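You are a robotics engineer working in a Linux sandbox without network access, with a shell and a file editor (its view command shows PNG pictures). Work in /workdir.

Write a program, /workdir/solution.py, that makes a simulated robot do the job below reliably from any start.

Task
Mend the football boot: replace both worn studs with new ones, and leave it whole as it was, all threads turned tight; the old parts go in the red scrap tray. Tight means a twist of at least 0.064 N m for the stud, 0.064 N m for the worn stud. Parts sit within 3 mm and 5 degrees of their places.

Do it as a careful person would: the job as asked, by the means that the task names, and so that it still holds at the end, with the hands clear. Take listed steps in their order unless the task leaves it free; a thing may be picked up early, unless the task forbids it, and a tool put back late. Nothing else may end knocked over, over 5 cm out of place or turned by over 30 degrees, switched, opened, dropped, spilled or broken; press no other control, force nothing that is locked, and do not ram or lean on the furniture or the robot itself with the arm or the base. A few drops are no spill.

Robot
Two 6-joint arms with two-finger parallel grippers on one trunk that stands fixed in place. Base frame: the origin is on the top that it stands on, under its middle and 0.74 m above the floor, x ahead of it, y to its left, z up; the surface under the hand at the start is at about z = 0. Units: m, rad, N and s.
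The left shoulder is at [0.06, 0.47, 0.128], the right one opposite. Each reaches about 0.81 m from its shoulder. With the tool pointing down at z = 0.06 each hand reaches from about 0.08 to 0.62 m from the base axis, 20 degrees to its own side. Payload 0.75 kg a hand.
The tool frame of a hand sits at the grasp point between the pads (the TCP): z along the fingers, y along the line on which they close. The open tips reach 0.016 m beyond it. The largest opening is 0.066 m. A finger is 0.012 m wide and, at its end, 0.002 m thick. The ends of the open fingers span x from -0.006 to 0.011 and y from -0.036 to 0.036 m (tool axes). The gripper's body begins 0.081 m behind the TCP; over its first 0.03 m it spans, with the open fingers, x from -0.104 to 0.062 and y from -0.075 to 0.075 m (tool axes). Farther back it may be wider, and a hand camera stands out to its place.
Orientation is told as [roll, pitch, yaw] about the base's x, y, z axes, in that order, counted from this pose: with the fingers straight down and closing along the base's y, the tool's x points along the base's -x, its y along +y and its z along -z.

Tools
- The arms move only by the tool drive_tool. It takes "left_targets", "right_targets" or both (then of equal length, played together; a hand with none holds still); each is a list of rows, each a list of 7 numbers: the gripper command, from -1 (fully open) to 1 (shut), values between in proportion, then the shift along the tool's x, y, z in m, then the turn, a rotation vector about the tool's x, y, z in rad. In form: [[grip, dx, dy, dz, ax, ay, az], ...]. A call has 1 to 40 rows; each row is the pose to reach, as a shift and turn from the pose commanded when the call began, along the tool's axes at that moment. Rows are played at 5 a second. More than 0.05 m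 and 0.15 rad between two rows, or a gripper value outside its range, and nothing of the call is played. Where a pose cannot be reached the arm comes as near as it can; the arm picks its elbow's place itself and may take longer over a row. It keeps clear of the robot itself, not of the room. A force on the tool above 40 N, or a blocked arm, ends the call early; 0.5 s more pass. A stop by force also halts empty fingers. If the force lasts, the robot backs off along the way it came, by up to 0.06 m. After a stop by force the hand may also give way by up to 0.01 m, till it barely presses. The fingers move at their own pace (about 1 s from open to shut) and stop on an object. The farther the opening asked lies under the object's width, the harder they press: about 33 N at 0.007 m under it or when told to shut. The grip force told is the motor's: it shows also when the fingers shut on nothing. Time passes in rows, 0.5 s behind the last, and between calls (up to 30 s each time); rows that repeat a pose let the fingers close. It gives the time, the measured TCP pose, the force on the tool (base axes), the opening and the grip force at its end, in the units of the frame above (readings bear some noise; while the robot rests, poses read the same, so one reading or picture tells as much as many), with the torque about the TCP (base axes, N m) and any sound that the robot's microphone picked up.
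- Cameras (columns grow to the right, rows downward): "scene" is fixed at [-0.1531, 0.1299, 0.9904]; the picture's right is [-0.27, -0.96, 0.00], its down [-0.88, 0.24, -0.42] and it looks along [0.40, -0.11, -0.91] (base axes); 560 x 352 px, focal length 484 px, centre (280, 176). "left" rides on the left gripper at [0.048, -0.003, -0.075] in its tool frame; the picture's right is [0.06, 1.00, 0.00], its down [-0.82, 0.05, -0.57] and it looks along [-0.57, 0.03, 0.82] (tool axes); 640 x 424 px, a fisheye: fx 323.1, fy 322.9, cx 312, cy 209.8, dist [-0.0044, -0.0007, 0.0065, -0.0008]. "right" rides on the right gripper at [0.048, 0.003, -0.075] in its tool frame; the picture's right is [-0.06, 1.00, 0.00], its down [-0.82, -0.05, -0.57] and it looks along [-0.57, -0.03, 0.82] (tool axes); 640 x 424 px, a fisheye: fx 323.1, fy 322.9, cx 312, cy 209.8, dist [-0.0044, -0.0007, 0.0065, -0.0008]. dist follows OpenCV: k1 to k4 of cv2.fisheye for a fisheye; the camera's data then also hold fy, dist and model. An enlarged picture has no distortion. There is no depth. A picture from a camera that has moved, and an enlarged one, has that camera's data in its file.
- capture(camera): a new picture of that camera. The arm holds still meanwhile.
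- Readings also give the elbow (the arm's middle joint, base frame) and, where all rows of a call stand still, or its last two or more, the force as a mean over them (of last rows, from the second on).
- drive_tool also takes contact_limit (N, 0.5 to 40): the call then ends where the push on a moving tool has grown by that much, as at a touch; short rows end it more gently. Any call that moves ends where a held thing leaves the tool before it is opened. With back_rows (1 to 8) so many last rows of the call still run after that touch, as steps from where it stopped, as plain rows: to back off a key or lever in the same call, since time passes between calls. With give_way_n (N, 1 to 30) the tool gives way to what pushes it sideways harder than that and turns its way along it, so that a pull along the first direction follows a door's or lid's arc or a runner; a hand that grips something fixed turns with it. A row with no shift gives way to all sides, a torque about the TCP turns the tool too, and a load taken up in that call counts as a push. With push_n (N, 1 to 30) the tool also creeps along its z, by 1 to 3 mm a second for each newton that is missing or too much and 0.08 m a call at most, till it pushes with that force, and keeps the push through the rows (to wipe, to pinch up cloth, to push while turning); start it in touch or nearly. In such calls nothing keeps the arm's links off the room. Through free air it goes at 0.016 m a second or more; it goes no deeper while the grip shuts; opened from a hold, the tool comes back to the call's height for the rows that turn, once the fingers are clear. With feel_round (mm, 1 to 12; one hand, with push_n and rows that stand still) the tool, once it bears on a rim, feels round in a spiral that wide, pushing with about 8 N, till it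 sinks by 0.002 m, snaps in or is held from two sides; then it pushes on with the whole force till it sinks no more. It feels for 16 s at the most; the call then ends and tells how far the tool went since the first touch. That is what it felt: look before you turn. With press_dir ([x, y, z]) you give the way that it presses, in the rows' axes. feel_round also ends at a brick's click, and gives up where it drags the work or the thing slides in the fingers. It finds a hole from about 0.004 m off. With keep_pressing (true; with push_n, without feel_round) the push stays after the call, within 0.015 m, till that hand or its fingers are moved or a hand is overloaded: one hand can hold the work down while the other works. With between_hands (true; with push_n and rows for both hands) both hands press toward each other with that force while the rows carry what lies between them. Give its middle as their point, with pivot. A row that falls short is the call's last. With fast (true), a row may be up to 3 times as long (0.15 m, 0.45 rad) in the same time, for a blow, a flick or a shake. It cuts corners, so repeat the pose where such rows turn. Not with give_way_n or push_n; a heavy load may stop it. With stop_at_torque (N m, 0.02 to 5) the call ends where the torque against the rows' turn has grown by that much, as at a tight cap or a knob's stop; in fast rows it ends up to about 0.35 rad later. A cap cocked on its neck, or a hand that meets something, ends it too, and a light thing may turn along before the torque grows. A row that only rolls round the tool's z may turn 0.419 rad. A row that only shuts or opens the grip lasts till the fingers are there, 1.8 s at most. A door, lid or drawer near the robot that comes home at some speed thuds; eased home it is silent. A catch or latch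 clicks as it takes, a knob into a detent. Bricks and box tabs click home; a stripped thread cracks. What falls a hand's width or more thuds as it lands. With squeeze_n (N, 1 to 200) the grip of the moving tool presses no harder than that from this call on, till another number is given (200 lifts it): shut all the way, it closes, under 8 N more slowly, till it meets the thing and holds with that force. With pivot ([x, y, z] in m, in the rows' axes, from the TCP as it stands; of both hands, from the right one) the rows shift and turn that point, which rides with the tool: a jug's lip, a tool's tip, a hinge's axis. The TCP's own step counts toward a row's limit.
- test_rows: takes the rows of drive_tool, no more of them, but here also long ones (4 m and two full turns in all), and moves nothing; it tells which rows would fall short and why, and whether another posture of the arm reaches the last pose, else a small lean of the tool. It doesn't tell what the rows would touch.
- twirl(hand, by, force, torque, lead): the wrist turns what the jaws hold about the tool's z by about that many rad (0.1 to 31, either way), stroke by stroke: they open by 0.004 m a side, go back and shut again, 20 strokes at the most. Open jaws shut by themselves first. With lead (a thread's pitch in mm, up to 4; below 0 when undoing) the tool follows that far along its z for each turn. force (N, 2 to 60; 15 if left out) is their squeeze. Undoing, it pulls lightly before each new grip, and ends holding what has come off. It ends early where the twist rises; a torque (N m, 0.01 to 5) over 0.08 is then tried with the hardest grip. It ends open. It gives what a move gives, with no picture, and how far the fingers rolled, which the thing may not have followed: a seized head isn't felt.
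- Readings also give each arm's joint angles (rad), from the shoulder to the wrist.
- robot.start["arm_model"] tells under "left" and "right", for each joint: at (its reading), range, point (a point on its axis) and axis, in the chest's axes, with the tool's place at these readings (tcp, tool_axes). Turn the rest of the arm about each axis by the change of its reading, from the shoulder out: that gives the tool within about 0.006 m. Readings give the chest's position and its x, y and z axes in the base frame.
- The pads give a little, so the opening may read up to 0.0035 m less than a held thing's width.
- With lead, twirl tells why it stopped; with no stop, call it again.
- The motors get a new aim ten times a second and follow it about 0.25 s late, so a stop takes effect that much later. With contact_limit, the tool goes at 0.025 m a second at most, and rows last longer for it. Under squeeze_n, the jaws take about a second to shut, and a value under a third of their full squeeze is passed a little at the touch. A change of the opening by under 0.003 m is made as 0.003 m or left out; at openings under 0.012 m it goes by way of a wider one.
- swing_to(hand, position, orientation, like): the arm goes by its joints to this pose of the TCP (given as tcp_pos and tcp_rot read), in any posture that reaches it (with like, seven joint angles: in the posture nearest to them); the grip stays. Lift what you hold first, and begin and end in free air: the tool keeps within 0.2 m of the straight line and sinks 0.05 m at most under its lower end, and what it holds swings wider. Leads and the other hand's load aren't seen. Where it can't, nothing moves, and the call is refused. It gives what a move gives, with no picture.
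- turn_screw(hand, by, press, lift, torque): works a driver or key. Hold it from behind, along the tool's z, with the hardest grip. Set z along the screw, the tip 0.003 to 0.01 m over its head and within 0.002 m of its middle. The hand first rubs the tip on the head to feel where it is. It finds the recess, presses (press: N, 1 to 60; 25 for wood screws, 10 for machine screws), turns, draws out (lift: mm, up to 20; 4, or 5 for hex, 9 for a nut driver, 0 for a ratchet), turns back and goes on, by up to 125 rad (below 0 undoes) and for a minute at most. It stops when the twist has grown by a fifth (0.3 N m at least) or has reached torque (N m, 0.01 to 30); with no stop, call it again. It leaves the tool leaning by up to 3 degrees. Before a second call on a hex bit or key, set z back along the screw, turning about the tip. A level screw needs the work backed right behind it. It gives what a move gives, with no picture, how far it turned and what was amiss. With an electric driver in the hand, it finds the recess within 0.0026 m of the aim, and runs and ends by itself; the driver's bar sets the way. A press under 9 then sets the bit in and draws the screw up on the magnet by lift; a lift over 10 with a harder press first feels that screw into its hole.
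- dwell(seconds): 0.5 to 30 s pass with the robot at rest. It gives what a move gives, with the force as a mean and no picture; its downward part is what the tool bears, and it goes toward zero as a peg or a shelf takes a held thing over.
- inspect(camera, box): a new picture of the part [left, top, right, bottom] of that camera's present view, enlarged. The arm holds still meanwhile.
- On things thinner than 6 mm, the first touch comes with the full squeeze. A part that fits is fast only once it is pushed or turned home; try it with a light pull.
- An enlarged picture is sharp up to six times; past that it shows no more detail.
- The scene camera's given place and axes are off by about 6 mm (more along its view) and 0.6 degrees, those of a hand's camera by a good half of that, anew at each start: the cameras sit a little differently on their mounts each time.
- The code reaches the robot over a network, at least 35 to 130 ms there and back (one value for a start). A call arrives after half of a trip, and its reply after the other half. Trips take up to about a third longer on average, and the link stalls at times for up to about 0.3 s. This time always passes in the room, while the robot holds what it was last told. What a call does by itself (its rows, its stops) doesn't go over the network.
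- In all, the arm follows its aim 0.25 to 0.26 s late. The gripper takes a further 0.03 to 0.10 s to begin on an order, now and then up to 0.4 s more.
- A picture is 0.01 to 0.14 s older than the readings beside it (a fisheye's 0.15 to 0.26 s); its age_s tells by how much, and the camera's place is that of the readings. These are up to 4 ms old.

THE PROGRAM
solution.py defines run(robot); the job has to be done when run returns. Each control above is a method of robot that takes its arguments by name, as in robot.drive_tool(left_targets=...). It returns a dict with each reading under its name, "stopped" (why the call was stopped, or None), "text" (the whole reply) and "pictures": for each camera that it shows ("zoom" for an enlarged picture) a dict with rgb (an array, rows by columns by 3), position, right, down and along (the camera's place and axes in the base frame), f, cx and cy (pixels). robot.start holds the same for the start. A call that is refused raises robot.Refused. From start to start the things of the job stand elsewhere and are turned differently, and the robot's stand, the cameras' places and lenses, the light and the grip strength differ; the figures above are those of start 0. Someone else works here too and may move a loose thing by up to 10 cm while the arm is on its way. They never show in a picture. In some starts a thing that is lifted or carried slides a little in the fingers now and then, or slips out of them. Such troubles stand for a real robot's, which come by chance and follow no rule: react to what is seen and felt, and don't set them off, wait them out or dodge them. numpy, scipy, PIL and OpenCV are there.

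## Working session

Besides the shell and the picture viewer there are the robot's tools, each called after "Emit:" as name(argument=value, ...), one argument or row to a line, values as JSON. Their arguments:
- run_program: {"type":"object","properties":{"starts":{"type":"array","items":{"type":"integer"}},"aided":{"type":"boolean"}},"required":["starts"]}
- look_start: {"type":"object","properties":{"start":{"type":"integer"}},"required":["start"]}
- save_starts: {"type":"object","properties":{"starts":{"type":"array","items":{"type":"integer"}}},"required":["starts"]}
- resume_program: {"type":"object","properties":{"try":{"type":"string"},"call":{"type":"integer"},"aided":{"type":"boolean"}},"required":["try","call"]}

Start 0 reads:
t: 0.0
left_tcp_pos: [0.2811, 0.0644, 0.2894]
left_tcp_rot: [0.014, 0.007, -0.005]
left_force: [0.4, 0.0, 1.2]
left_ft_torque: [0.05, -0.01, 0.03]
left_opening: 0.066
left_finger_force: 0.1
left_joint angles: [1.072, 0.48, 0.0, 0.67, 0.0, 2.007, 1.065]
left_elbow: [0.1519, 0.3019, 0.367]
right_tcp_pos: [0.2617, -0.1218, 0.2898]
right_tcp_rot: [-0.014, 0.007, 0.004]
right_force: [0.6, -0.2, 0.4]
right_ft_torque: [-0.03, 0.01, 0.0]
right_opening: 0.066
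right_finger_force: 0.1
right_joint angles: [1.045, 0.194, 0.0, 1.114, 0.0, 1.852, 1.04]
right_elbow: [0.1181, -0.37, 0.411]
chest position: [0.0001, -0.0001, 0.128]
chest axes: [[1.0, 0.0, 0.0], [0.0, 1.0, 0.0], [0.0, 0.0, 1.0]]
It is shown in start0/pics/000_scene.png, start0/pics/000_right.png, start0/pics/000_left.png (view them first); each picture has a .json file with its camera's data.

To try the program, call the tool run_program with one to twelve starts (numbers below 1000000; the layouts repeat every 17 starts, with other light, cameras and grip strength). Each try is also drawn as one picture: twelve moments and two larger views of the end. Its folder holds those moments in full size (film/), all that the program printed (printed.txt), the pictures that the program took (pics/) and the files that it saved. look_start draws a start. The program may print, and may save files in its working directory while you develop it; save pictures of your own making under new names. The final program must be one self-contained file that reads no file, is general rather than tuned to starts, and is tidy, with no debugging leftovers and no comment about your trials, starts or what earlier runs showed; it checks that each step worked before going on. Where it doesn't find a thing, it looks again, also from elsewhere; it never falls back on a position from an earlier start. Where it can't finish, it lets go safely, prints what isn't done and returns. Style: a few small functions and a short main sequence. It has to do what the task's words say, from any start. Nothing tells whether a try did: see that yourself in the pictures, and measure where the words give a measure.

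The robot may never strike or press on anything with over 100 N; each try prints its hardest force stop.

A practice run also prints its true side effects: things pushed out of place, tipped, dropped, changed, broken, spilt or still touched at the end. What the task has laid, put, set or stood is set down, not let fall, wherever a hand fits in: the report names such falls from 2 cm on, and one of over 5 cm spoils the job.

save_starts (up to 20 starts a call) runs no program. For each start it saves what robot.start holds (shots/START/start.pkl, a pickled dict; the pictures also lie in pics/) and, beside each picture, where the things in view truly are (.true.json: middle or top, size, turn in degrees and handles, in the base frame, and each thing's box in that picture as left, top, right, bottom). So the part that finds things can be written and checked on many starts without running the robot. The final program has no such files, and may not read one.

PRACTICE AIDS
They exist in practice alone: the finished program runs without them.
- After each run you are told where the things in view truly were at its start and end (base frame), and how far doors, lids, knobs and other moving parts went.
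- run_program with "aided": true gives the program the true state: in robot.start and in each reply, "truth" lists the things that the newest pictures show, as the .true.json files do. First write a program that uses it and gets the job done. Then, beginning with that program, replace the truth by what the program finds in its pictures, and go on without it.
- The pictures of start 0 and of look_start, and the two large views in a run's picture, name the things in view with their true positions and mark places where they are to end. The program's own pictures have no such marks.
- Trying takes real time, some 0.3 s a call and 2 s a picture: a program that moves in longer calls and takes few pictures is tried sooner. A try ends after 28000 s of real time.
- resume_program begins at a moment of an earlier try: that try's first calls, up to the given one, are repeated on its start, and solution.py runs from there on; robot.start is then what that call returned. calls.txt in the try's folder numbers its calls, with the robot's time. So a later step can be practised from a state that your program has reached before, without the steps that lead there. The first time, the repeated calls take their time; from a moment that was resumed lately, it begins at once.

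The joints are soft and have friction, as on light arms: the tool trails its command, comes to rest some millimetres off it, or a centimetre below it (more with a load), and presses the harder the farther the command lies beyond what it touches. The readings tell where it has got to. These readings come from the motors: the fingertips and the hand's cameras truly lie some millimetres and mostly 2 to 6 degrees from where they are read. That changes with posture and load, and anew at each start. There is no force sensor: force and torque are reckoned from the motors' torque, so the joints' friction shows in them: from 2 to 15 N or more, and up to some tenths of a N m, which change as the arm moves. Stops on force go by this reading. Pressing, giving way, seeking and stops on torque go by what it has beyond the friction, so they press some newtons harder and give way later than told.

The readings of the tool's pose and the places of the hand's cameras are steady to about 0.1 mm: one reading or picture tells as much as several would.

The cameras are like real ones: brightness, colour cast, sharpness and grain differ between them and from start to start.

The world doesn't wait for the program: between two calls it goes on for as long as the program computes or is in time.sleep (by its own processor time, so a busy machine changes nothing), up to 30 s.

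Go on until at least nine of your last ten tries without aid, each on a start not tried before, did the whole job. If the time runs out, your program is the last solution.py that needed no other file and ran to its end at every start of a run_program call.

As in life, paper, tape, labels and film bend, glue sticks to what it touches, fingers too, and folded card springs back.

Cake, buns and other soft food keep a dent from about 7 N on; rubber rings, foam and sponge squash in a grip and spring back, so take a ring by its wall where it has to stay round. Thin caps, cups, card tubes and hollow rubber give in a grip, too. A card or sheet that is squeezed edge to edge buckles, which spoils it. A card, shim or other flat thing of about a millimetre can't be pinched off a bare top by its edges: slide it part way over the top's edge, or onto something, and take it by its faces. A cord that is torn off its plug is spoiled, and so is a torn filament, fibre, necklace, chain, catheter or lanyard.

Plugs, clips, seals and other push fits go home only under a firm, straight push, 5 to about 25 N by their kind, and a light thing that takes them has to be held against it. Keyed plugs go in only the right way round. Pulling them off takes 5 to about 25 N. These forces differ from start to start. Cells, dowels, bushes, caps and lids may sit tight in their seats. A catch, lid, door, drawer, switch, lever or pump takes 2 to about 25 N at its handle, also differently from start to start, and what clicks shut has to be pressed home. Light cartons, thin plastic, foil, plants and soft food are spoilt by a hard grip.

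```bash
cd /workdir; ls -laR . | head -50; for f in start0/pics/*.json; do echo $f; cat $f; echo; done; nproc; free -g; python3 -V
```

```text
.:
total 16
drwxr-xr-x  4 agent agent 4096 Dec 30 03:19 .
drwxr-xr-x 22 root  root  4096 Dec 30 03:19 ..
drwxr-xr-x  2 agent agent 4096 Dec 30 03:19 pics
drwxr-xr-x  3 agent agent 4096 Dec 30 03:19 start0

./pics:
total 8
drwxr-xr-x 2 agent agent 4096 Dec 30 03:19 .
drwxr-xr-x 4 agent agent 4096 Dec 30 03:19 ..

./start0:
total 12
drwxr-xr-x 3 agent agent 4096 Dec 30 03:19 .
drwxr-xr-x 4 agent agent 4096 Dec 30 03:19 ..
drwxr-xr-x 2 agent agent 4096 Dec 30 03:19 pics

./start0/pics:
total 988
drwxr-xr-x 2 agent agent   4096 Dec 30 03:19 .
drwxr-xr-x 3 agent agent   4096 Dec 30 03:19 ..
-rw-r--r-- 1 agent agent    274 Jan  1  1970 000_left.json
-rw-r--r-- 1 agent agent 409628 Jan  1  1970 000_left.png
-rw-r--r-- 1 agent agent    278 Jan  1  1970 000_right.json
-rw-r--r-- 1 agent agent 296521 Jan  1  1970 000_right.png
-rw-r--r-- 1 agent agent    200 Jan  1  1970 000_scene.json
-rw-r--r-- 1 agent agent 278268 Jan  1  1970 000_scene.png
start0/pics/000_left.json
{"position": [0.2339, 0.0606, 0.3637], "right": [-0.0544, 0.9985, 0.0146], "down": [0.8211, 0.0364, 0.5697], "along": [0.5682, 0.043, -0.8218], "f": 323.1, "cx": 312.0, "cy": 209.8, "fy": 322.9, "dist": [-0.0044, -0.0007, 0.0065, -0.0008], "model": "fisheye", "age_s": 0.19}
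start0/pics/000_right.json
{"position": [0.2138, -0.1184, 0.3648], "right": [0.0551, 0.9984, -0.0131], "down": [0.8214, -0.0379, 0.5691], "along": [0.5676, -0.0421, -0.8222], "f": 323.1, "cx": 312.0, "cy": 209.8, "fy": 322.9, "dist": [-0.0044, -0.0007, 0.0065, -0.0008], "model": "fisheye", "age_s": 0.25}
start0/pics/000_scene.json
{"position": [-0.1531, 0.1299, 0.9904], "right": [-0.2692, -0.9631, 0.0], "down": [-0.8751, 0.2446, -0.4175], "along": [0.4021, -0.1124, -0.9087], "f": 483.6, "cx": 280.0, "cy": 176.0, "age_s": 0.126}
2
               total        used        free      shared  buff/cache   available
Mem:               3           0           3           0           0           3
Swap:              0           0           0
Python 3.13.15
```

View /workdir/start0/pics/000_scene.png

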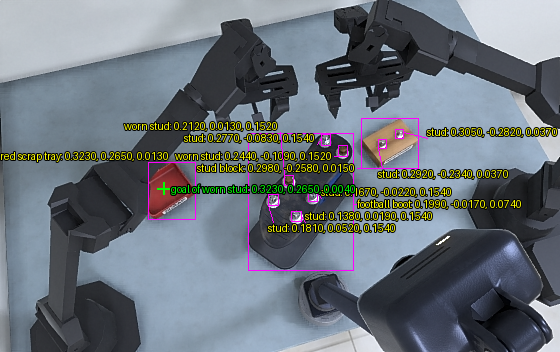

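View /workdir/start0/pics/000_right.png

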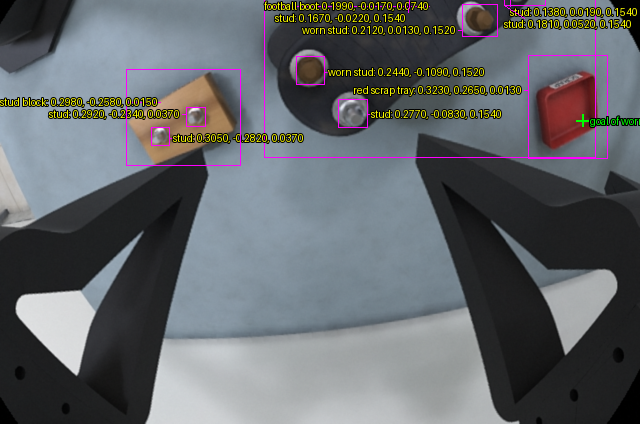

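View /workdir/start0/pics/000_left.png

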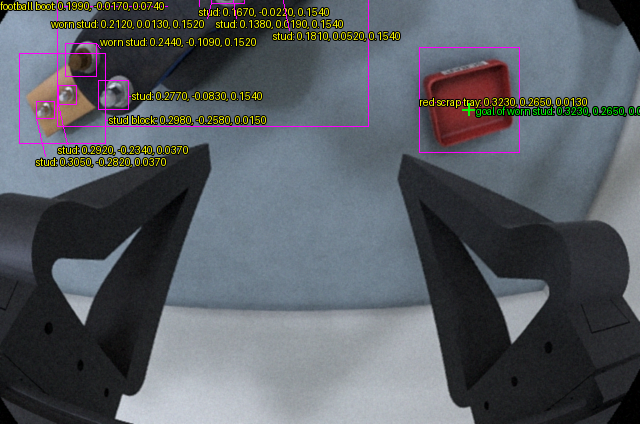

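Emit:
save_starts(
  starts=[0,1,2,3,4,5,6,7,8,9,10,11,12,13,14,15,16],
)

```text
shots/0: start.pkl, pics/000_scene.true.json, pics/000_right.true.json, pics/000_left.true.json
shots/1: start.pkl, pics/000_scene.true.json, pics/000_right.true.json, pics/000_left.true.json
shots/2: start.pkl, pics/000_scene.true.json, pics/000_right.true.json, pics/000_left.true.json
shots/3: start.pkl, pics/000_scene.true.json, pics/000_right.true.json, pics/000_left.true.json
shots/4: start.pkl, pics/000_scene.true.json, pics/000_right.true.json, pics/000_left.true.json
shots/5: start.pkl, pics/000_scene.true.json, pics/000_right.true.json, pics/000_left.true.json
shots/6: start.pkl, pics/000_scene.true.json, pics/000_right.true.json, pics/000_left.true.json
shots/7: start.pkl, pics/000_scene.true.json, pics/000_right.true.json, pics/000_left.true.json
shots/8: start.pkl, pics/000_scene.true.json, pics/000_right.true.json, pics/000_left.true.json
shots/9: start.pkl, pics/000_scene.true.json, pics/000_right.true.json, pics/000_left.true.json
shots/10: start.pkl, pics/000_scene.true.json, pics/000_right.true.json, pics/000_left.true.json
shots/11: start.pkl, pics/000_scene.true.json, pics/000_right.true.json, pics/000_left.true.json
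shots/12: start.pkl, pics/000_scene.true.json, pics/000_right.true.json, pics/000_left.true.json
shots/13: start.pkl, pics/000_scene.true.json, pics/000_right.true.json, pics/000_left.true.json
shots/14: start.pkl, pics/000_scene.true.json, pics/000_right.true.json, pics/000_left.true.json
shots/15: start.pkl, pics/000_scene.true.json, pics/000_right.true.json, pics/000_left.true.json
shots/16: start.pkl, pics/000_scene.true.json, pics/000_right.true.json, pics/000_left.true.json
```

```bash
cd /workdir; ls -R shots/0; cat shots/0/pics/000_scene.true.json; echo; python3 -c "
import pickle
d=pickle.load(open('shots/0/start.pkl','rb'))
for k,v in d.items():
    if k=='pictures':
        for c,p in v.items(): print(c,{a:(b if a!='rgb' else b.shape) for a,b in p.items()})
    else: print(k,':',v)
"; python3 -c "import cv2,scipy,numpy;print(cv2.__version__,scipy.__version__,numpy.__version__)"; pip list 2>/dev/null
```

```text
shots/0:
pics
start.pkl

shots/0/pics:
000_left.json
000_left.png
000_left.true.json
000_right.json
000_right.png
000_right.true.json
000_scene.json
000_scene.png
000_scene.true.json
{"time_s": 0.0, "things": [{"name": "football boot", "centre": [0.199, -0.017, 0.074], "size": [0.27, 0.12, 0.148], "yaw": -52.0, "tilt": 0, "foot_top_z": [0.0, 0.148], "box": [248, 133, 353, 270]}, {"name": "stud", "centre": [0.292, -0.234, 0.037], "size": [0.018, 0.018, 0.023], "yaw": -74.0, "tilt": 0, "foot_top_z": [0.025, 0.048], "box": [378, 139, 386, 148]}, {"name": "stud", "centre": [0.277, -0.083, 0.154], "size": [0.018, 0.018, 0.023], "yaw": -52.0, "tilt": 0, "foot_top_z": [0.143, 0.166], "box": [321, 134, 330, 145]}, {"name": "stud", "centre": [0.167, -0.022, 0.154], "size": [0.018, 0.018, 0.023], "yaw": -52.0, "tilt": 0, "foot_top_z": [0.143, 0.166], "box": [308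, 191, 317, 201]}, {"name": "stud", "centre": [0.305, -0.282, 0.037], "size": [0.018, 0.018, 0.023], "yaw": -74.0, "tilt": 0, "foot_top_z": [0.025, 0.048], "box": [395, 129, 403, 138]}, {"name": "stud", "centre": [0.138, 0.019, 0.154], "size": [0.018, 0.018, 0.023], "yaw": -52.0, "tilt": 0, "foot_top_z": [0.143, 0.166], "box": [291, 211, 301, 221]}, {"name": "stud", "centre": [0.181, 0.052, 0.154], "size": [0.018, 0.018, 0.023], "yaw": -52.0, "tilt": 0, "foot_top_z": [0.143, 0.166], "box": [268, 194, 278, 205]}, {"name": "worn stud", "centre": [0.244, -0.109, 0.152], "size": [0.018, 0.018, 0.02], "yaw": -52.0, "tilt": 0, "foot_top_z": [0.143, 0.162], "box": [338, 145, 347, 156]}, {"name": "worn stud", "centre": [0.212, 0.013, 0.152], "size": [0.018, 0.018, 0.02], "yaw": -52.0, "tilt": 0, "foot_top_z": [0.143, 0.162], "box": [284, 175, 293, 185]}, {"name": "red scrap tray", "top": [0.323, 0.265, 0.004], "size": [0.1, 0.08], "yaw": -69.0}, {"name": "stud block", "centre": [0.298, -0.258, 0.015], "size": [0.11, 0.07, 0.03], "yaw": -74.0, "tilt": 0, "foot_top_z": [0.0, 0.03], "box": [361, 118, 418, 168]}, {"name": "red scrap tray", "centre": [0.323, 0.265, 0.013], "size": [0.11, 0.09, 0.025], "yaw": -69.0, "tilt": 0, "foot_top_z": [0.0, 0.025], "box": [148, 162, 195, 219]}]}
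stopped : None
text : t: 0.0
left_tcp_pos: [0.2811, 0.0644, 0.2894]
left_tcp_rot: [0.014, 0.007, -0.005]
left_force: [0.4, 0.0, 1.2]
left_ft_torque: [0.05, -0.01, 0.03]
left_opening: 0.066
left_finger_force: 0.1
left_joint angles: [1.072, 0.48, 0.0, 0.67, 0.0, 2.007, 1.065]
left_elbow: [0.1519, 0.3019, 0.367]
right_tcp_pos: [0.2617, -0.1218, 0.2898]
right_tcp_rot: [-0.014, 0.007, 0.004]
right_force: [0.6, -0.2, 0.4]
right_ft_torque: [-0.03, 0.01, 0.0]
right_opening: 0.066
right_finger_force: 0.1
right_joint angles: [1.045, 0.194, 0.0, 1.114, 0.0, 1.852, 1.04]
right_elbow: [0.1181, -0.37, 0.411]
chest position: [0.0001, -0.0001, 0.128]
chest axes: [[1.0, 0.0, 0.0], [0.0, 1.0, 0.0], [0.0, 0.0, 1.0]]
t : 0.0
left_tcp_pos : [0.2811, 0.0644, 0.2894]
left_tcp_rot : [0.014, 0.007, -0.005]
left_force : [0.4, 0.0, 1.2]
left_ft_torque : [0.05, -0.01, 0.03]
left_opening : 0.066
left_finger_force : 0.1
left_joint angles : [1.072, 0.48, 0.0, 0.67, 0.0, 2.007, 1.065]
left_elbow : [0.1519, 0.3019, 0.367]
right_tcp_pos : [0.2617, -0.1218, 0.2898]
right_tcp_rot : [-0.014, 0.007, 0.004]
right_force : [0.6, -0.2, 0.4]
right_ft_torque : [-0.03, 0.01, 0.0]
right_opening : 0.066
right_finger_force : 0.1
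right_joint angles : [1.045, 0.194, 0.0, 1.114, 0.0, 1.852, 1.04]
right_elbow : [0.1181, -0.37, 0.411]
chest position : [0.0001, -0.0001, 0.128]
chest axes : [[1.0, 0.0, 0.0], [0.0, 1.0, 0.0], [0.0, 0.0, 1.0]]
scene {'position': array([-0.1531,  0.1299,  0.9904]), 'right': array([-0.2692, -0.9631,  0.    ]), 'down': array([-0.8751,  0.2446, -0.4175]), 'along': array([ 0.4021, -0.1124, -0.9087]), 'f': 483.6, 'cx': 280.0, 'cy': 176.0, 'age_s': 0.126, 'rgb': (352, 560, 3)}
right {'position': array([ 0.2138, -0.1184,  0.3648]), 'right': array([ 0.0551,  0.9984, -0.0131]), 'down': array([ 0.8214, -0.0379,  0.5691]), 'along': array([ 0.5676, -0.0421, -0.8222]), 'f': 323.1, 'cx': 312.0, 'cy': 209.8, 'fy': 322.9, 'dist': array([-0.0044, -0.0007,  0.0065, -0.0008]), 'model': 'fisheye', 'age_s': 0.25, 'rgb': (424, 640, 3)}
left {'position': array([0.2339, 0.0606, 0.3637]), 'right': array([-0.0544,  0.9985,  0.0146]), 'down': array([0.8211, 0.0364, 0.5697]), 'along': array([ 0.5682,  0.043 , -0.8218]), 'f': 323.1, 'cx': 312.0, 'cy': 209.8, 'fy': 322.9, 'dist': array([-0.0044, -0.0007,  0.0065, -0.0008]), 'model': 'fisheye', 'age_s': 0.19, 'rgb': (424, 640, 3)}
arm_model : {'left': {'at': [1.07163, 0.47962, 0.00017, 0.67073, 0.0007, 2.00678, 1.06535], 'range': [[-3.05433, 3.05433], [-1.81514, 1.22173], [0.0, 0.0], [0.03491, 3.10669], [-3.05433, 3.05433], [-1.8326, 2.19911], [-3.05433, 3.05433]], 'point': [[0.06, 0.47, -0.048], [0.06, 0.47, 0.0], [0.06, 0.47, 0.0], [0.1515, 0.3021, 0.2387], [0.2389, 0.1417, 0.3203], [0.2826, 0.0616, 0.3611], [0.2818, 0.063, 0.2564]], 'axis': [[0.0, 0.0, -1.0], [0.878, 0.4786, 0.0], [0.0, 0.0, 0.0], [0.878, 0.4786, 0.0], [-0.4369, 0.8016, -0.4082], [0.8781, 0.4784, -0.0006], [0.008, -0.0134, 0.9999]], 'slides': [False, False, False, False, False, False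, False], 'tcp': [0.2811, 0.0643, 0.1614], 'tool_axes': [[-1.0, 0.0059, 0.0072], [0.006, 0.9999, 0.0133], [-0.0072, 0.0134, -0.9999]]}, 'right': {'at': [1.04563, 0.19303, 0.0, 1.11317, 0.00052, 1.85145, 1.04074], 'range': [[-3.05433, 3.05433], [-1.81514, 1.22173], [0.0, 0.0], [0.03491, 3.10669], [-3.05433, 3.05433], [-1.8326, 2.19911], [-3.05433, 3.05433]], 'point': [[0.06, -0.47, -0.048], [0.06, -0.47, 0.0], [0.06, -0.47, 0.0], [0.1182, -0.3696, 0.283], [0.2149, -0.2026, 0.3354], [0.2633, -0.1191, 0.3615], [0.2625, -0.1205, 0.2568]], 'axis': [[0.0, 0.0, 1.0], [-0.8652, 0.5014, 0.0], [0.0, 0.0, 0.0], [-0.8652, 0.5014, 0.0], [0.4839, 0.8351, 0.2616], [-0.8653, 0.5013, 0.0004], [-0.0084, -0.0136, -0.9999]], 'slides': [False, False, False, False, False, False, False], 'tcp': [0.2617, -0.1218, 0.1618], 'tool_axes': [[-1.0, -0.0042, 0.0076], [-0.0043, 0.9999, -0.0135], [-0.0076, -0.0136, -0.9999]]}}
4.12.0 1.16.1 2.3.5
```

```bash
cd /workdir; mkdir -p dev; cat > dev/mont.py <<'E'
import cv2,numpy as np,sys
ims=[cv2.imread(f'shots/{i}/pics/000_scene.png') for i in range(17)]
for k in range(2):
    s=ims[k*9:k*9+9]
    while len(s)<9: s.append(np.zeros_like(ims[0]))
    cv2.imwrite(f'dev/m{k}.png',np.vstack([np.hstack(s[r*3:r*3+3]) for r in range(3)]))
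E
python3 dev/mont.py
```

```text
(no output)
```

View /workdir/dev/m0.png

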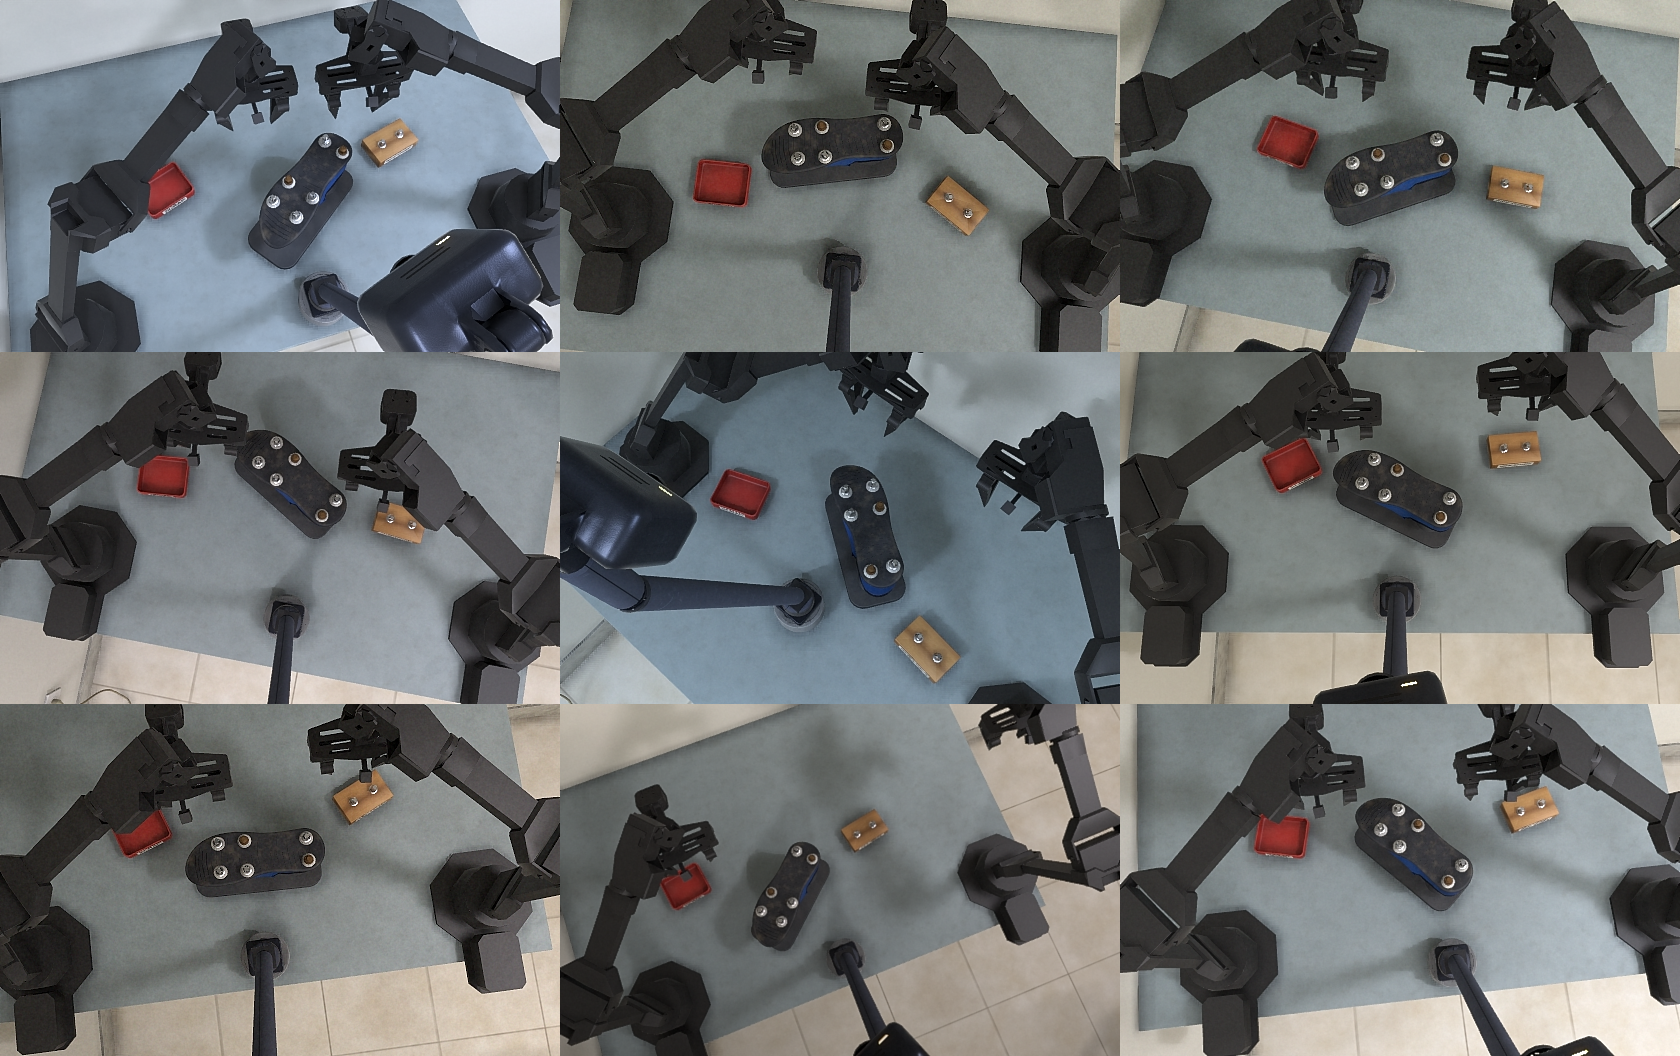

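View /workdir/dev/m1.png

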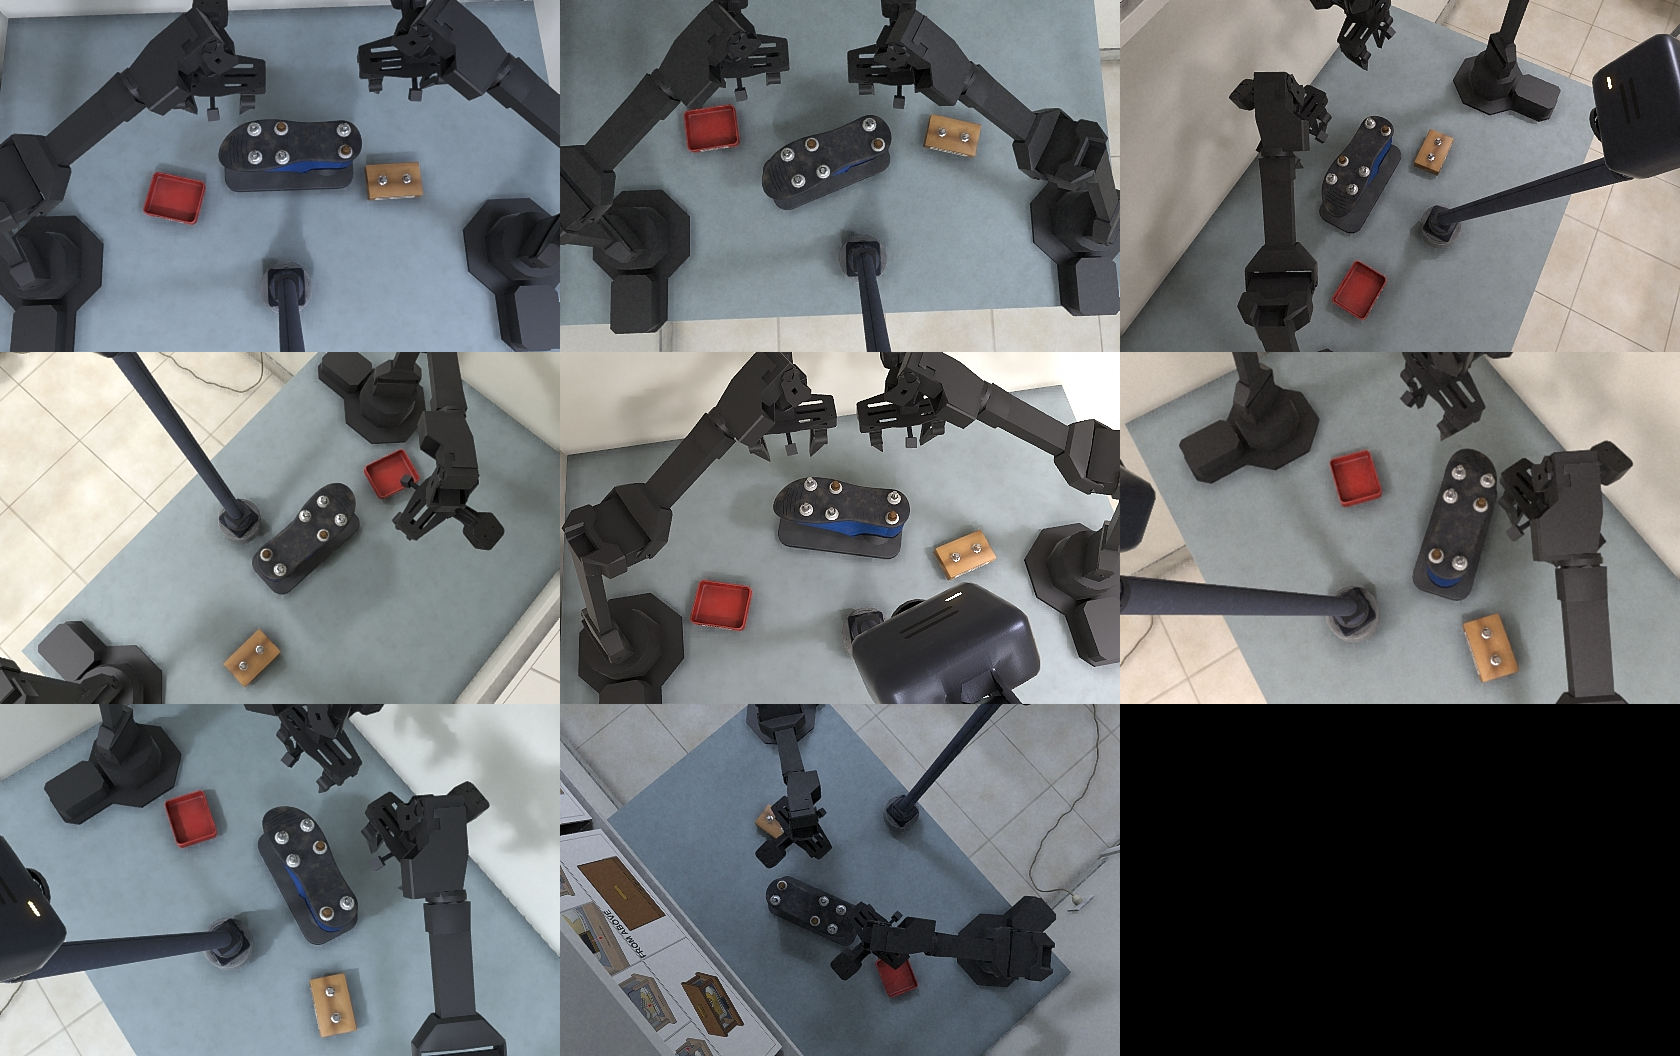

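```bash
cd /workdir; cat > dev/lay.py <<'E'
import json,pickle,numpy as np
for i in range(17):
    th={}
    for c in ('scene','left','right'):
        for t in json.load(open(f'shots/{i}/pics/000_{c}.true.json'))['things']:
            if 'centre' in t: th[(t['name'],tuple(t['centre']))]=t
    d=pickle.load(open(f'shots/{i}/start.pkl','rb'))
    print('==',i,d['left_tcp_pos'],d['right_tcp_pos'],d['chest position'],np.round(d['pictures']['scene']['position'],2),d['pictures']['scene']['f'],d['pictures']['scene']['rgb'].shape, d['arm_model']['left']['point'][1])
    b=[t for t in th.values() if t['name']=='football boot'][0]
    a=np.radians(b['yaw']);R=np.array([[np.cos(a),np.sin(a)],[-np.sin(a),np.cos(a)]])
    for t in th.values():
        if 'stud' not in t['name'] or 'block' in t['name']: print('  ',t['name'],t['centre'],t['size'],t['yaw'])
    s=''
    for t in th.values():
        if t['name'] in('stud','worn stud'):
            if t['centre'][2]>0.1: s+=f" {t['name'][0]}{np.round(1000*R@(np.array(t['centre'][:2])-b['centre'][:2]))}{t['foot_top_z']}"
            else: print('   new',t['centre'],t['size'],t['foot_top_z'])
    print('  ',s)
E
python3 dev/lay.py
```

```text
== 0 [0.2811, 0.0644, 0.2894] [0.2617, -0.1218, 0.2898] [0.0001, -0.0001, 0.128] [-0.15  0.13  0.99] 483.6 (352, 560, 3) [0.06, 0.47, 0.0]
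   football boot [0.199, -0.017, 0.074] [0.27, 0.12, 0.148] -52.0
   stud block [0.298, -0.258, 0.015] [0.11, 0.07, 0.03] -74.0
   red scrap tray [0.323, 0.265, 0.013] [0.11, 0.09, 0.025] -69.0
   new [0.292, -0.234, 0.037] [0.018, 0.018, 0.023] [0.025, 0.048]
   new [0.305, -0.282, 0.037] [0.018, 0.018, 0.023] [0.025, 0.048]
    s[100.  21.][0.143, 0.166] s[-16. -28.][0.143, 0.166] s[-66. -26.][0.143, 0.166] s[-65.  28.][0.143, 0.166] w[100. -21.][0.143, 0.162] w[-16.  29.][0.143, 0.162]
== 1 [0.3175, 0.155, 0.29] [0.2792, -0.0732, 0.289] [-0.0002, 0.0, 0.1281] [0.05 0.02 1.02] 483.6 (352, 560, 3) [0.06, 0.47, 0.0]
   football boot [0.239, 0.048, 0.074] [0.27, 0.12, 0.148] -77.0
   stud block [0.159, -0.222, 0.015] [0.11, 0.07, 0.03] -124.0
   red scrap tray [0.151, 0.268, 0.013] [0.11, 0.09, 0.025] -89.0
   new [0.172, -0.201, 0.037] [0.018, 0.018, 0.023] [0.025, 0.048]
   new [0.145, -0.243, 0.037] [0.018, 0.018, 0.023] [0.025, 0.048]
    s[101.  21.][0.143, 0.166] s[-15. -27.][0.143, 0.166] s[-65. -25.][0.143, 0.166] s[-65.  28.][0.143, 0.166] w[101. -21.][0.143, 0.162] w[-15.  28.][0.143, 0.162]
== 2 [0.276, 0.0838, 0.2895] [0.3092, -0.1707, 0.2902] [0.0, -0.0, 0.1279] [-0.04 -0.06  1.01] 483.6 (352, 560, 3) [0.06, 0.47, 0.0]
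   football boot [0.206, -0.001, 0.074] [0.27, 0.12, 0.148] -61.0
   stud block [0.244, -0.263, 0.015] [0.11, 0.07, 0.03] -91.0
   red scrap tray [0.253, 0.235, 0.013] [0.11, 0.09, 0.025] -100.0
   new [0.244, -0.238, 0.037] [0.018, 0.018, 0.023] [0.025, 0.048]
   new [0.244, -0.288, 0.037] [0.018, 0.018, 0.023] [0.025, 0.048]
    s[101.  21.][0.143, 0.166] s[-15. -28.][0.143, 0.166] s[-65. -27.][0.143, 0.166] s[-65.  27.][0.143, 0.166] w[102. -21.][0.143, 0.162] w[-15.  28.][0.143, 0.162]
== 3 [0.2953, 0.1949, 0.2906] [0.2716, -0.0983, 0.2903] [0.0002, 0.0002, 0.1281] [0.11 0.03 1.04] 453.3 (352, 560, 3) [0.06, 0.47, 0.0]
   football boot [0.295, 0.046, 0.074] [0.27, 0.12, 0.148] -122.0
   stud block [0.257, -0.214, 0.015] [0.11, 0.07, 0.03] -96.0
   red scrap tray [0.262, 0.335, 0.013] [0.11, 0.09, 0.025] -85.0
   new [0.259, -0.189, 0.037] [0.018, 0.018, 0.023] [0.025, 0.048]
   new [0.254, -0.239, 0.037] [0.018, 0.018, 0.023] [0.025, 0.048]
    s[101.  22.][0.143, 0.166] s[-15. -28.][0.143, 0.166] s[-64. -27.][0.143, 0.166] s[-65.  27.][0.143, 0.166] w[101. -20.][0.143, 0.162] w[-15.  27.][0.143, 0.162]
== 4 [0.2838, 0.0499, 0.2893] [0.2848, -0.2096, 0.2911] [0.0001, 0.0001, 0.1279] [-0.13 -0.21  0.97] 483.6 (352, 560, 3) [0.06, 0.47, 0.0]
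   football boot [0.189, -0.016, 0.074] [0.27, 0.12, 0.148] -127.0
   stud block [0.093, -0.247, 0.015] [0.11, 0.07, 0.03] -98.0
   red scrap tray [0.107, 0.267, 0.013] [0.11, 0.09, 0.025] -71.0
   new [0.097, -0.222, 0.037] [0.018, 0.018, 0.023] [0.025, 0.048]
   new [0.09, -0.272, 0.037] [0.018, 0.018, 0.023] [0.025, 0.048]
    s[100.  22.][0.143, 0.166] s[-15. -28.][0.143, 0.166] s[-65. -27.][0.143, 0.166] s[-66.  28.][0.143, 0.166] w[101. -21.][0.143, 0.162] w[-16.  28.][0.143, 0.162]
== 5 [0.2688, 0.1052, 0.2898] [0.2944, -0.1944, 0.326] [-0.0001, -0.0001, 0.128] [-0.04 -0.01  1.05] 483.6 (352, 560, 3) [0.06, 0.47, 0.0]
   football boot [0.216, -0.001, 0.074] [0.27, 0.12, 0.148] -116.0
   red scrap tray [0.298, 0.235, 0.013] [0.11, 0.09, 0.025] -62.0
   stud block [0.336, -0.26, 0.015] [0.11, 0.07, 0.03] -84.0
   new [0.333, -0.236, 0.037] [0.018, 0.018, 0.023] [0.025, 0.048]
   new [0.338, -0.285, 0.037] [0.018, 0.018, 0.023] [0.025, 0.048]
    s[101.  21.][0.143, 0.166] s[-14. -28.][0.143, 0.166] s[-64. -26.][0.143, 0.166] s[-65.  27.][0.143, 0.166] w[101. -21.][0.143, 0.162] w[-14.  27.][0.143, 0.162]
== 6 [0.2774, 0.079, 0.2895] [0.2982, -0.1892, 0.2906] [-0.0001, -0.0, 0.1279] [ 0.04 -0.04  1.04] 483.6 (352, 560, 3) [0.06, 0.47, 0.0]
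   football boot [0.194, -0.007, 0.074] [0.27, 0.12, 0.148] -91.0
   stud block [0.308, -0.251, 0.015] [0.11, 0.07, 0.03] -65.0
   red scrap tray [0.302, 0.232, 0.013] [0.11, 0.09, 0.025] -71.0
   new [0.297, -0.228, 0.037] [0.018, 0.018, 0.023] [0.025, 0.048]
   new [0.319, -0.273, 0.037] [0.018, 0.018, 0.023] [0.025, 0.048]
    s[102.  21.][0.143, 0.166] s[-15. -27.][0.143, 0.166] s[-65. -25.][0.143, 0.166] s[-65.  29.][0.143, 0.166] w[101. -21.][0.143, 0.162] w[-15.  29.][0.143, 0.162]
== 7 [0.2841, 0.2112, 0.3284] [0.3006, -0.4695, 0.325] [0.0, 0.0, 0.128] [0.01 0.01 1.15] 430.7 (352, 560, 3) [0.06, 0.47, 0.0]
   football boot [0.198, 0.079, 0.074] [0.27, 0.12, 0.148] -48.0
   red scrap tray [0.334, 0.328, 0.013] [0.11, 0.09, 0.025] -81.0
   stud block [0.301, -0.175, 0.015] [0.11, 0.07, 0.03] -79.0
   new [0.296, -0.151, 0.037] [0.018, 0.018, 0.023] [0.025, 0.048]
   new [0.306, -0.2, 0.037] [0.018, 0.018, 0.023] [0.025, 0.048]
    s[101.  21.][0.143, 0.166] s[-15. -28.][0.143, 0.166] s[-65. -25.][0.143, 0.166] s[-65.  28.][0.143, 0.166] w[101. -21.][0.143, 0.162] w[-15.  28.][0.143, 0.162]
== 8 [0.2849, 0.2099, 0.2903] [0.2798, -0.0728, 0.2889] [-0.0001, 0.0002, 0.1278] [-0.02  0.11  1.06] 483.6 (352, 560, 3) [0.06, 0.47, 0.0]
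   football boot [0.24, 0.055, 0.074] [0.27, 0.12, 0.148] -136.0
   red scrap tray [0.318, 0.338, 0.013] [0.11, 0.09, 0.025] -102.0
   stud block [0.319, -0.22, 0.015] [0.11, 0.07, 0.03] -75.0
   new [0.313, -0.195, 0.037] [0.018, 0.018, 0.023] [0.025, 0.048]
   new [0.326, -0.244, 0.037] [0.018, 0.018, 0.023] [0.025, 0.048]
    s[101.  20.][0.143, 0.166] s[-14. -28.][0.143, 0.166] s[-65. -25.][0.143, 0.166] s[-64.  29.][0.143, 0.166] w[102. -22.][0.143, 0.162] w[-15.  28.][0.143, 0.162]
== 9 [0.2729, 0.0937, 0.2896] [0.2966, -0.1907, 0.2902] [-0.0, 0.0001, 0.1282] [-0.01  0.01  0.99] 483.6 (352, 560, 3) [0.06, 0.47, 0.0]
   football boot [0.258, -0.016, 0.074] [0.27, 0.12, 0.148] -90.0
   stud block [0.207, -0.231, 0.015] [0.11, 0.07, 0.03] -88.0
   red scrap tray [0.189, 0.221, 0.013] [0.11, 0.09, 0.025] -104.0
   new [0.207, -0.206, 0.037] [0.018, 0.018, 0.023] [0.025, 0.048]
   new [0.208, -0.256, 0.037] [0.018, 0.018, 0.023] [0.025, 0.048]
    s[101.  21.][0.143, 0.166] s[-15. -28.][0.143, 0.166] s[-65. -25.][0.143, 0.166] s[-65.  29.][0.143, 0.166] w[101. -21.][0.143, 0.162] w[-15.  28.][0.143, 0.162]
== 10 [0.3017, 0.1843, 0.2903] [0.2846, -0.0494, 0.2891] [-0.0, -0.0001, 0.1281] [0.05 0.05 1.04] 483.6 (352, 560, 3) [0.06, 0.47, 0.0]
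   football boot [0.202, 0.068, 0.074] [0.27, 0.12, 0.148] -69.0
   red scrap tray [0.29, 0.316, 0.013] [0.11, 0.09, 0.025] -83.0
   stud block [0.254, -0.205, 0.015] [0.11, 0.07, 0.03] -105.0
   new [0.261, -0.181, 0.037] [0.018, 0.018, 0.023] [0.025, 0.048]
   new [0.248, -0.23, 0.037] [0.018, 0.018, 0.023] [0.025, 0.048]
    s[101.  20.][0.143, 0.166] s[-16. -27.][0.143, 0.166] s[-65. -25.][0.143, 0.166] s[-65.  28.][0.143, 0.166] w[100. -21.][0.143, 0.162] w[-15.  28.][0.143, 0.162]
== 11 [0.2832, 0.0537, 0.2894] [0.2925, -0.1981, 0.29] [-0.0001, -0.0, 0.128] [-0.02  0.26  0.95] 380.3 (352, 560, 3) [0.06, 0.47, 0.0]
   football boot [0.236, -0.015, 0.074] [0.27, 0.12, 0.148] -90.0
   stud block [0.106, -0.181, 0.015] [0.11, 0.07, 0.03] -86.0
   red scrap tray [0.1, 0.224, 0.013] [0.11, 0.09, 0.025] -92.0
   new [0.104, -0.156, 0.037] [0.018, 0.018, 0.023] [0.025, 0.048]
   new [0.107, -0.206, 0.037] [0.018, 0.018, 0.023] [0.025, 0.048]
    s[101.  22.][0.143, 0.166] s[-15. -28.][0.143, 0.166] s[-65. -27.][0.143, 0.166] s[-65.  27.][0.143, 0.166] w[101. -20.][0.143, 0.162] w[-15.  28.][0.143, 0.162]
== 12 [0.2924, 0.1991, 0.2904] [0.3008, -0.4698, 0.3251] [0.0001, -0.0001, 0.1278] [ 0.26 -0.13  1.14] 483.6 (352, 560, 3) [0.06, 0.47, 0.0]
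   football boot [0.148, 0.069, 0.074] [0.27, 0.12, 0.148] -96.0
   red scrap tray [0.19, 0.335, 0.013] [0.11, 0.09, 0.025] -111.0
   stud block [0.234, -0.209, 0.015] [0.11, 0.07, 0.03] -94.0
   new [0.235, -0.184, 0.037] [0.018, 0.018, 0.023] [0.025, 0.048]
   new [0.232, -0.234, 0.037] [0.018, 0.018, 0.023] [0.025, 0.048]
    s[100.  22.][0.143, 0.166] s[-15. -28.][0.143, 0.166] s[-66. -26.][0.143, 0.166] s[-65.  28.][0.143, 0.166] w[101. -21.][0.143, 0.162] w[-15.  29.][0.143, 0.162]
== 13 [0.2727, 0.0944, 0.315] [0.2709, -0.1001, 0.2897] [0.0002, 0.0, 0.128] [-0.14  0.08  1.  ] 483.6 (352, 560, 3) [0.06, 0.47, 0.0]
   football boot [0.242, 0.011, 0.074] [0.27, 0.12, 0.148] -107.0
   stud block [0.131, -0.239, 0.015] [0.11, 0.07, 0.03] -76.0
   red scrap tray [0.109, 0.282, 0.013] [0.11, 0.09, 0.025] -108.0
   new [0.125, -0.214, 0.037] [0.018, 0.018, 0.023] [0.025, 0.048]
   new [0.137, -0.263, 0.037] [0.018, 0.018, 0.023] [0.025, 0.048]
    s[101.  21.][0.143, 0.166] s[-14. -28.][0.143, 0.166] s[-65. -26.][0.143, 0.166] s[-65.  28.][0.143, 0.166] w[101. -22.][0.143, 0.162] w[-15.  28.][0.143, 0.162]
== 14 [0.2575, 0.1307, 0.3113] [0.2702, -0.101, 0.2893] [0.0, -0.0001, 0.1279] [-0.01 -0.2   0.96] 483.6 (352, 560, 3) [0.06, 0.47, 0.0]
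   football boot [0.263, 0.032, 0.074] [0.27, 0.12, 0.148] -141.0
   stud block [0.183, -0.19, 0.015] [0.11, 0.07, 0.03] -106.0
   red scrap tray [0.153, 0.25, 0.013] [0.11, 0.09, 0.025] -106.0
   new [0.19, -0.166, 0.037] [0.018, 0.018, 0.023] [0.025, 0.048]
   new [0.176, -0.214, 0.037] [0.018, 0.018, 0.023] [0.025, 0.048]
    s[101.  21.][0.143, 0.166] s[-14. -28.][0.143, 0.166] s[-65. -27.][0.143, 0.166] s[-65.  27.][0.143, 0.166] w[102. -21.][0.143, 0.162] w[-15.  28.][0.143, 0.162]
== 15 [0.2697, 0.1028, 0.2898] [0.2728, -0.0939, 0.2896] [0.0, 0.0001, 0.1281] [-0.01 -0.17  1.  ] 481.5 (352, 560, 3) [0.06, 0.47, 0.0]
   football boot [0.211, 0.016, 0.074] [0.27, 0.12, 0.148] -99.0
   stud block [0.097, -0.217, 0.015] [0.11, 0.07, 0.03] -115.0
   red scrap tray [0.09, 0.275, 0.013] [0.11, 0.09, 0.025] -107.0
   new [0.108, -0.195, 0.037] [0.018, 0.018, 0.023] [0.025, 0.048]
   new [0.086, -0.24, 0.037] [0.018, 0.018, 0.023] [0.025, 0.048]
    s[101.  21.][0.143, 0.166] s[-16. -28.][0.143, 0.166] s[-66. -27.][0.143, 0.166] s[-65.  28.][0.143, 0.166] w[101. -22.][0.143, 0.162] w[-16.  28.][0.143, 0.162]
== 16 [0.2987, 0.1889, 0.3249] [0.2759, -0.0853, 0.3098] [-0.0002, 0.0, 0.128] [0.37 0.14 1.4 ] 483.6 (352, 560, 3) [0.06, 0.47, 0.0]
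   football boot [0.371, 0.052, 0.074] [0.27, 0.12, 0.148] -65.0
   stud block [0.294, -0.211, 0.015] [0.11, 0.07, 0.03] -76.0
   red scrap tray [0.315, 0.336, 0.013] [0.11, 0.09, 0.025] -110.0
   new [0.288, -0.186, 0.037] [0.018, 0.018, 0.023] [0.025, 0.048]
   new [0.3, -0.235, 0.037] [0.018, 0.018, 0.023] [0.025, 0.048]
    s[101.  20.][0.143, 0.166] s[-15. -28.][0.143, 0.166] s[-65. -26.][0.143, 0.166] s[-65.  28.][0.143, 0.166] w[100. -21.][0.143, 0.162] w[-15.  28.][0.143, 0.162]
```

```bash
cd /workdir; cat > dev/lib0.py <<'E'
import numpy as np, cv2, pickle, time
from scipy.spatial.transform import Rotation as Rot
np.set_printoptions(precision=4, suppress=True, linewidth=160)
R0=np.diag([-1.,1,-1])
def rmat(rpy): return Rot.from_euler('xyz',rpy).as_matrix()@R0
def rpy(R): return Rot.from_matrix(R@R0).as_euler('xyz')
LOG=[]
def save(name,o): pickle.dump(o,open(name+'.pkl','wb'))
class Arm:
    def __init__(s,robot,side):
        s.robot=robot;s.side=side;s.take(robot.start);s.cp=s.p.copy();s.cR=s.R.copy();s.grip=-1
    def take(s,r):
        s.r=r;s.p=np.array(r[s.side+'_tcp_pos']);s.R=rmat(r[s.side+'_tcp_rot']);s.q=np.array(r[s.side+'_joint angles'])
        s.f=np.array(r[s.side+'_force']);s.op=r[s.side+'_opening']
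        return r
    def move(s,p,R=None,grip=None,step=0.03,hold=1,**kw):
        if R is None:R=s.cR
        if grip is not None:s.grip=grip
        p=np.array(p,float)
        d=s.cR.T@(p-s.cp);w=Rot.from_matrix(s.cR.T@R).as_rotvec()
        n=int(max(1,np.ceil(np.linalg.norm(d)/step),np.ceil(np.linalg.norm(w)/0.12)))
        rows=[[s.grip,*(d*k/n),*(w*k/n)] for k in list(range(1,n+1))+[n]*hold]
        rows=[[float(x) for x in r] for r in rows]
        r=s.take(s.robot.drive_tool(**{s.side+'_targets':rows},**kw))
        s.cp=p;s.cR=R
        print('move',s.side,p,rpy(R),'err mm',np.round((s.p-p)*1000,1),'deg',np.round(np.degrees(Rot.from_matrix(s.R@R.T).as_rotvec()),1),'F',s.f,'op',s.op,r['stopped'])
        return r
def things(r,name): return [t for t in r['truth'] if t['name']==name and 'centre' in t]
E
cat > dev/e1.py <<'E'
def run(robot):
    st=robot.start
    print(st['truth'] if 'truth' in st else None)
    L=Arm(robot,'left');A=Arm(robot,'right')
    r=L.move([0.28,0.3,0.29]); print(r['text']); print(r.keys(), r['pictures'].keys())
    W=np.array([0.244,-0.109,0.162])
    for z in (0.12,0.07,0.035):
        r=A.move(W+[0,0,z],rmat([0,0,0]))
        r=robot.capture(camera='right'); print(r['text'], r.keys())
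    r=robot.inspect(camera='right',box=[232,60,392,220]); print(r['text'],{k:v for k,v in r['pictures']['zoom'].items() if k!='rgb'},r['pictures']['zoom']['rgb'].shape)
    r=A.move(W+[0,0,0.035],grip=0.3,hold=5)
    r=robot.capture(camera='right')
    r=A.move(W+[0,0,0.035],grip=1,hold=5)
    r=robot.capture(camera='right')
    r=robot.inspect(camera='right',box=[232,100,392,260])
    r=A.move([0.29,-0.255,0.2],grip=-1)
    r=A.move([0.29,-0.255,0.085],grip=-1)
    r=robot.capture(camera='right')
    r=robot.inspect(camera='right',box=[182,40,442,220])
    r=robot.capture(camera='scene')
    r=robot.inspect(camera='scene',box=[240,120,420,240]); print(r['text'],{k:v for k,v in r['pictures']['zoom'].items() if k!='rgb'},r['pictures']['zoom']['rgb'].shape)
E
cat dev/lib0.py dev/e1.py > solution.py
```

```text
(no output)
```

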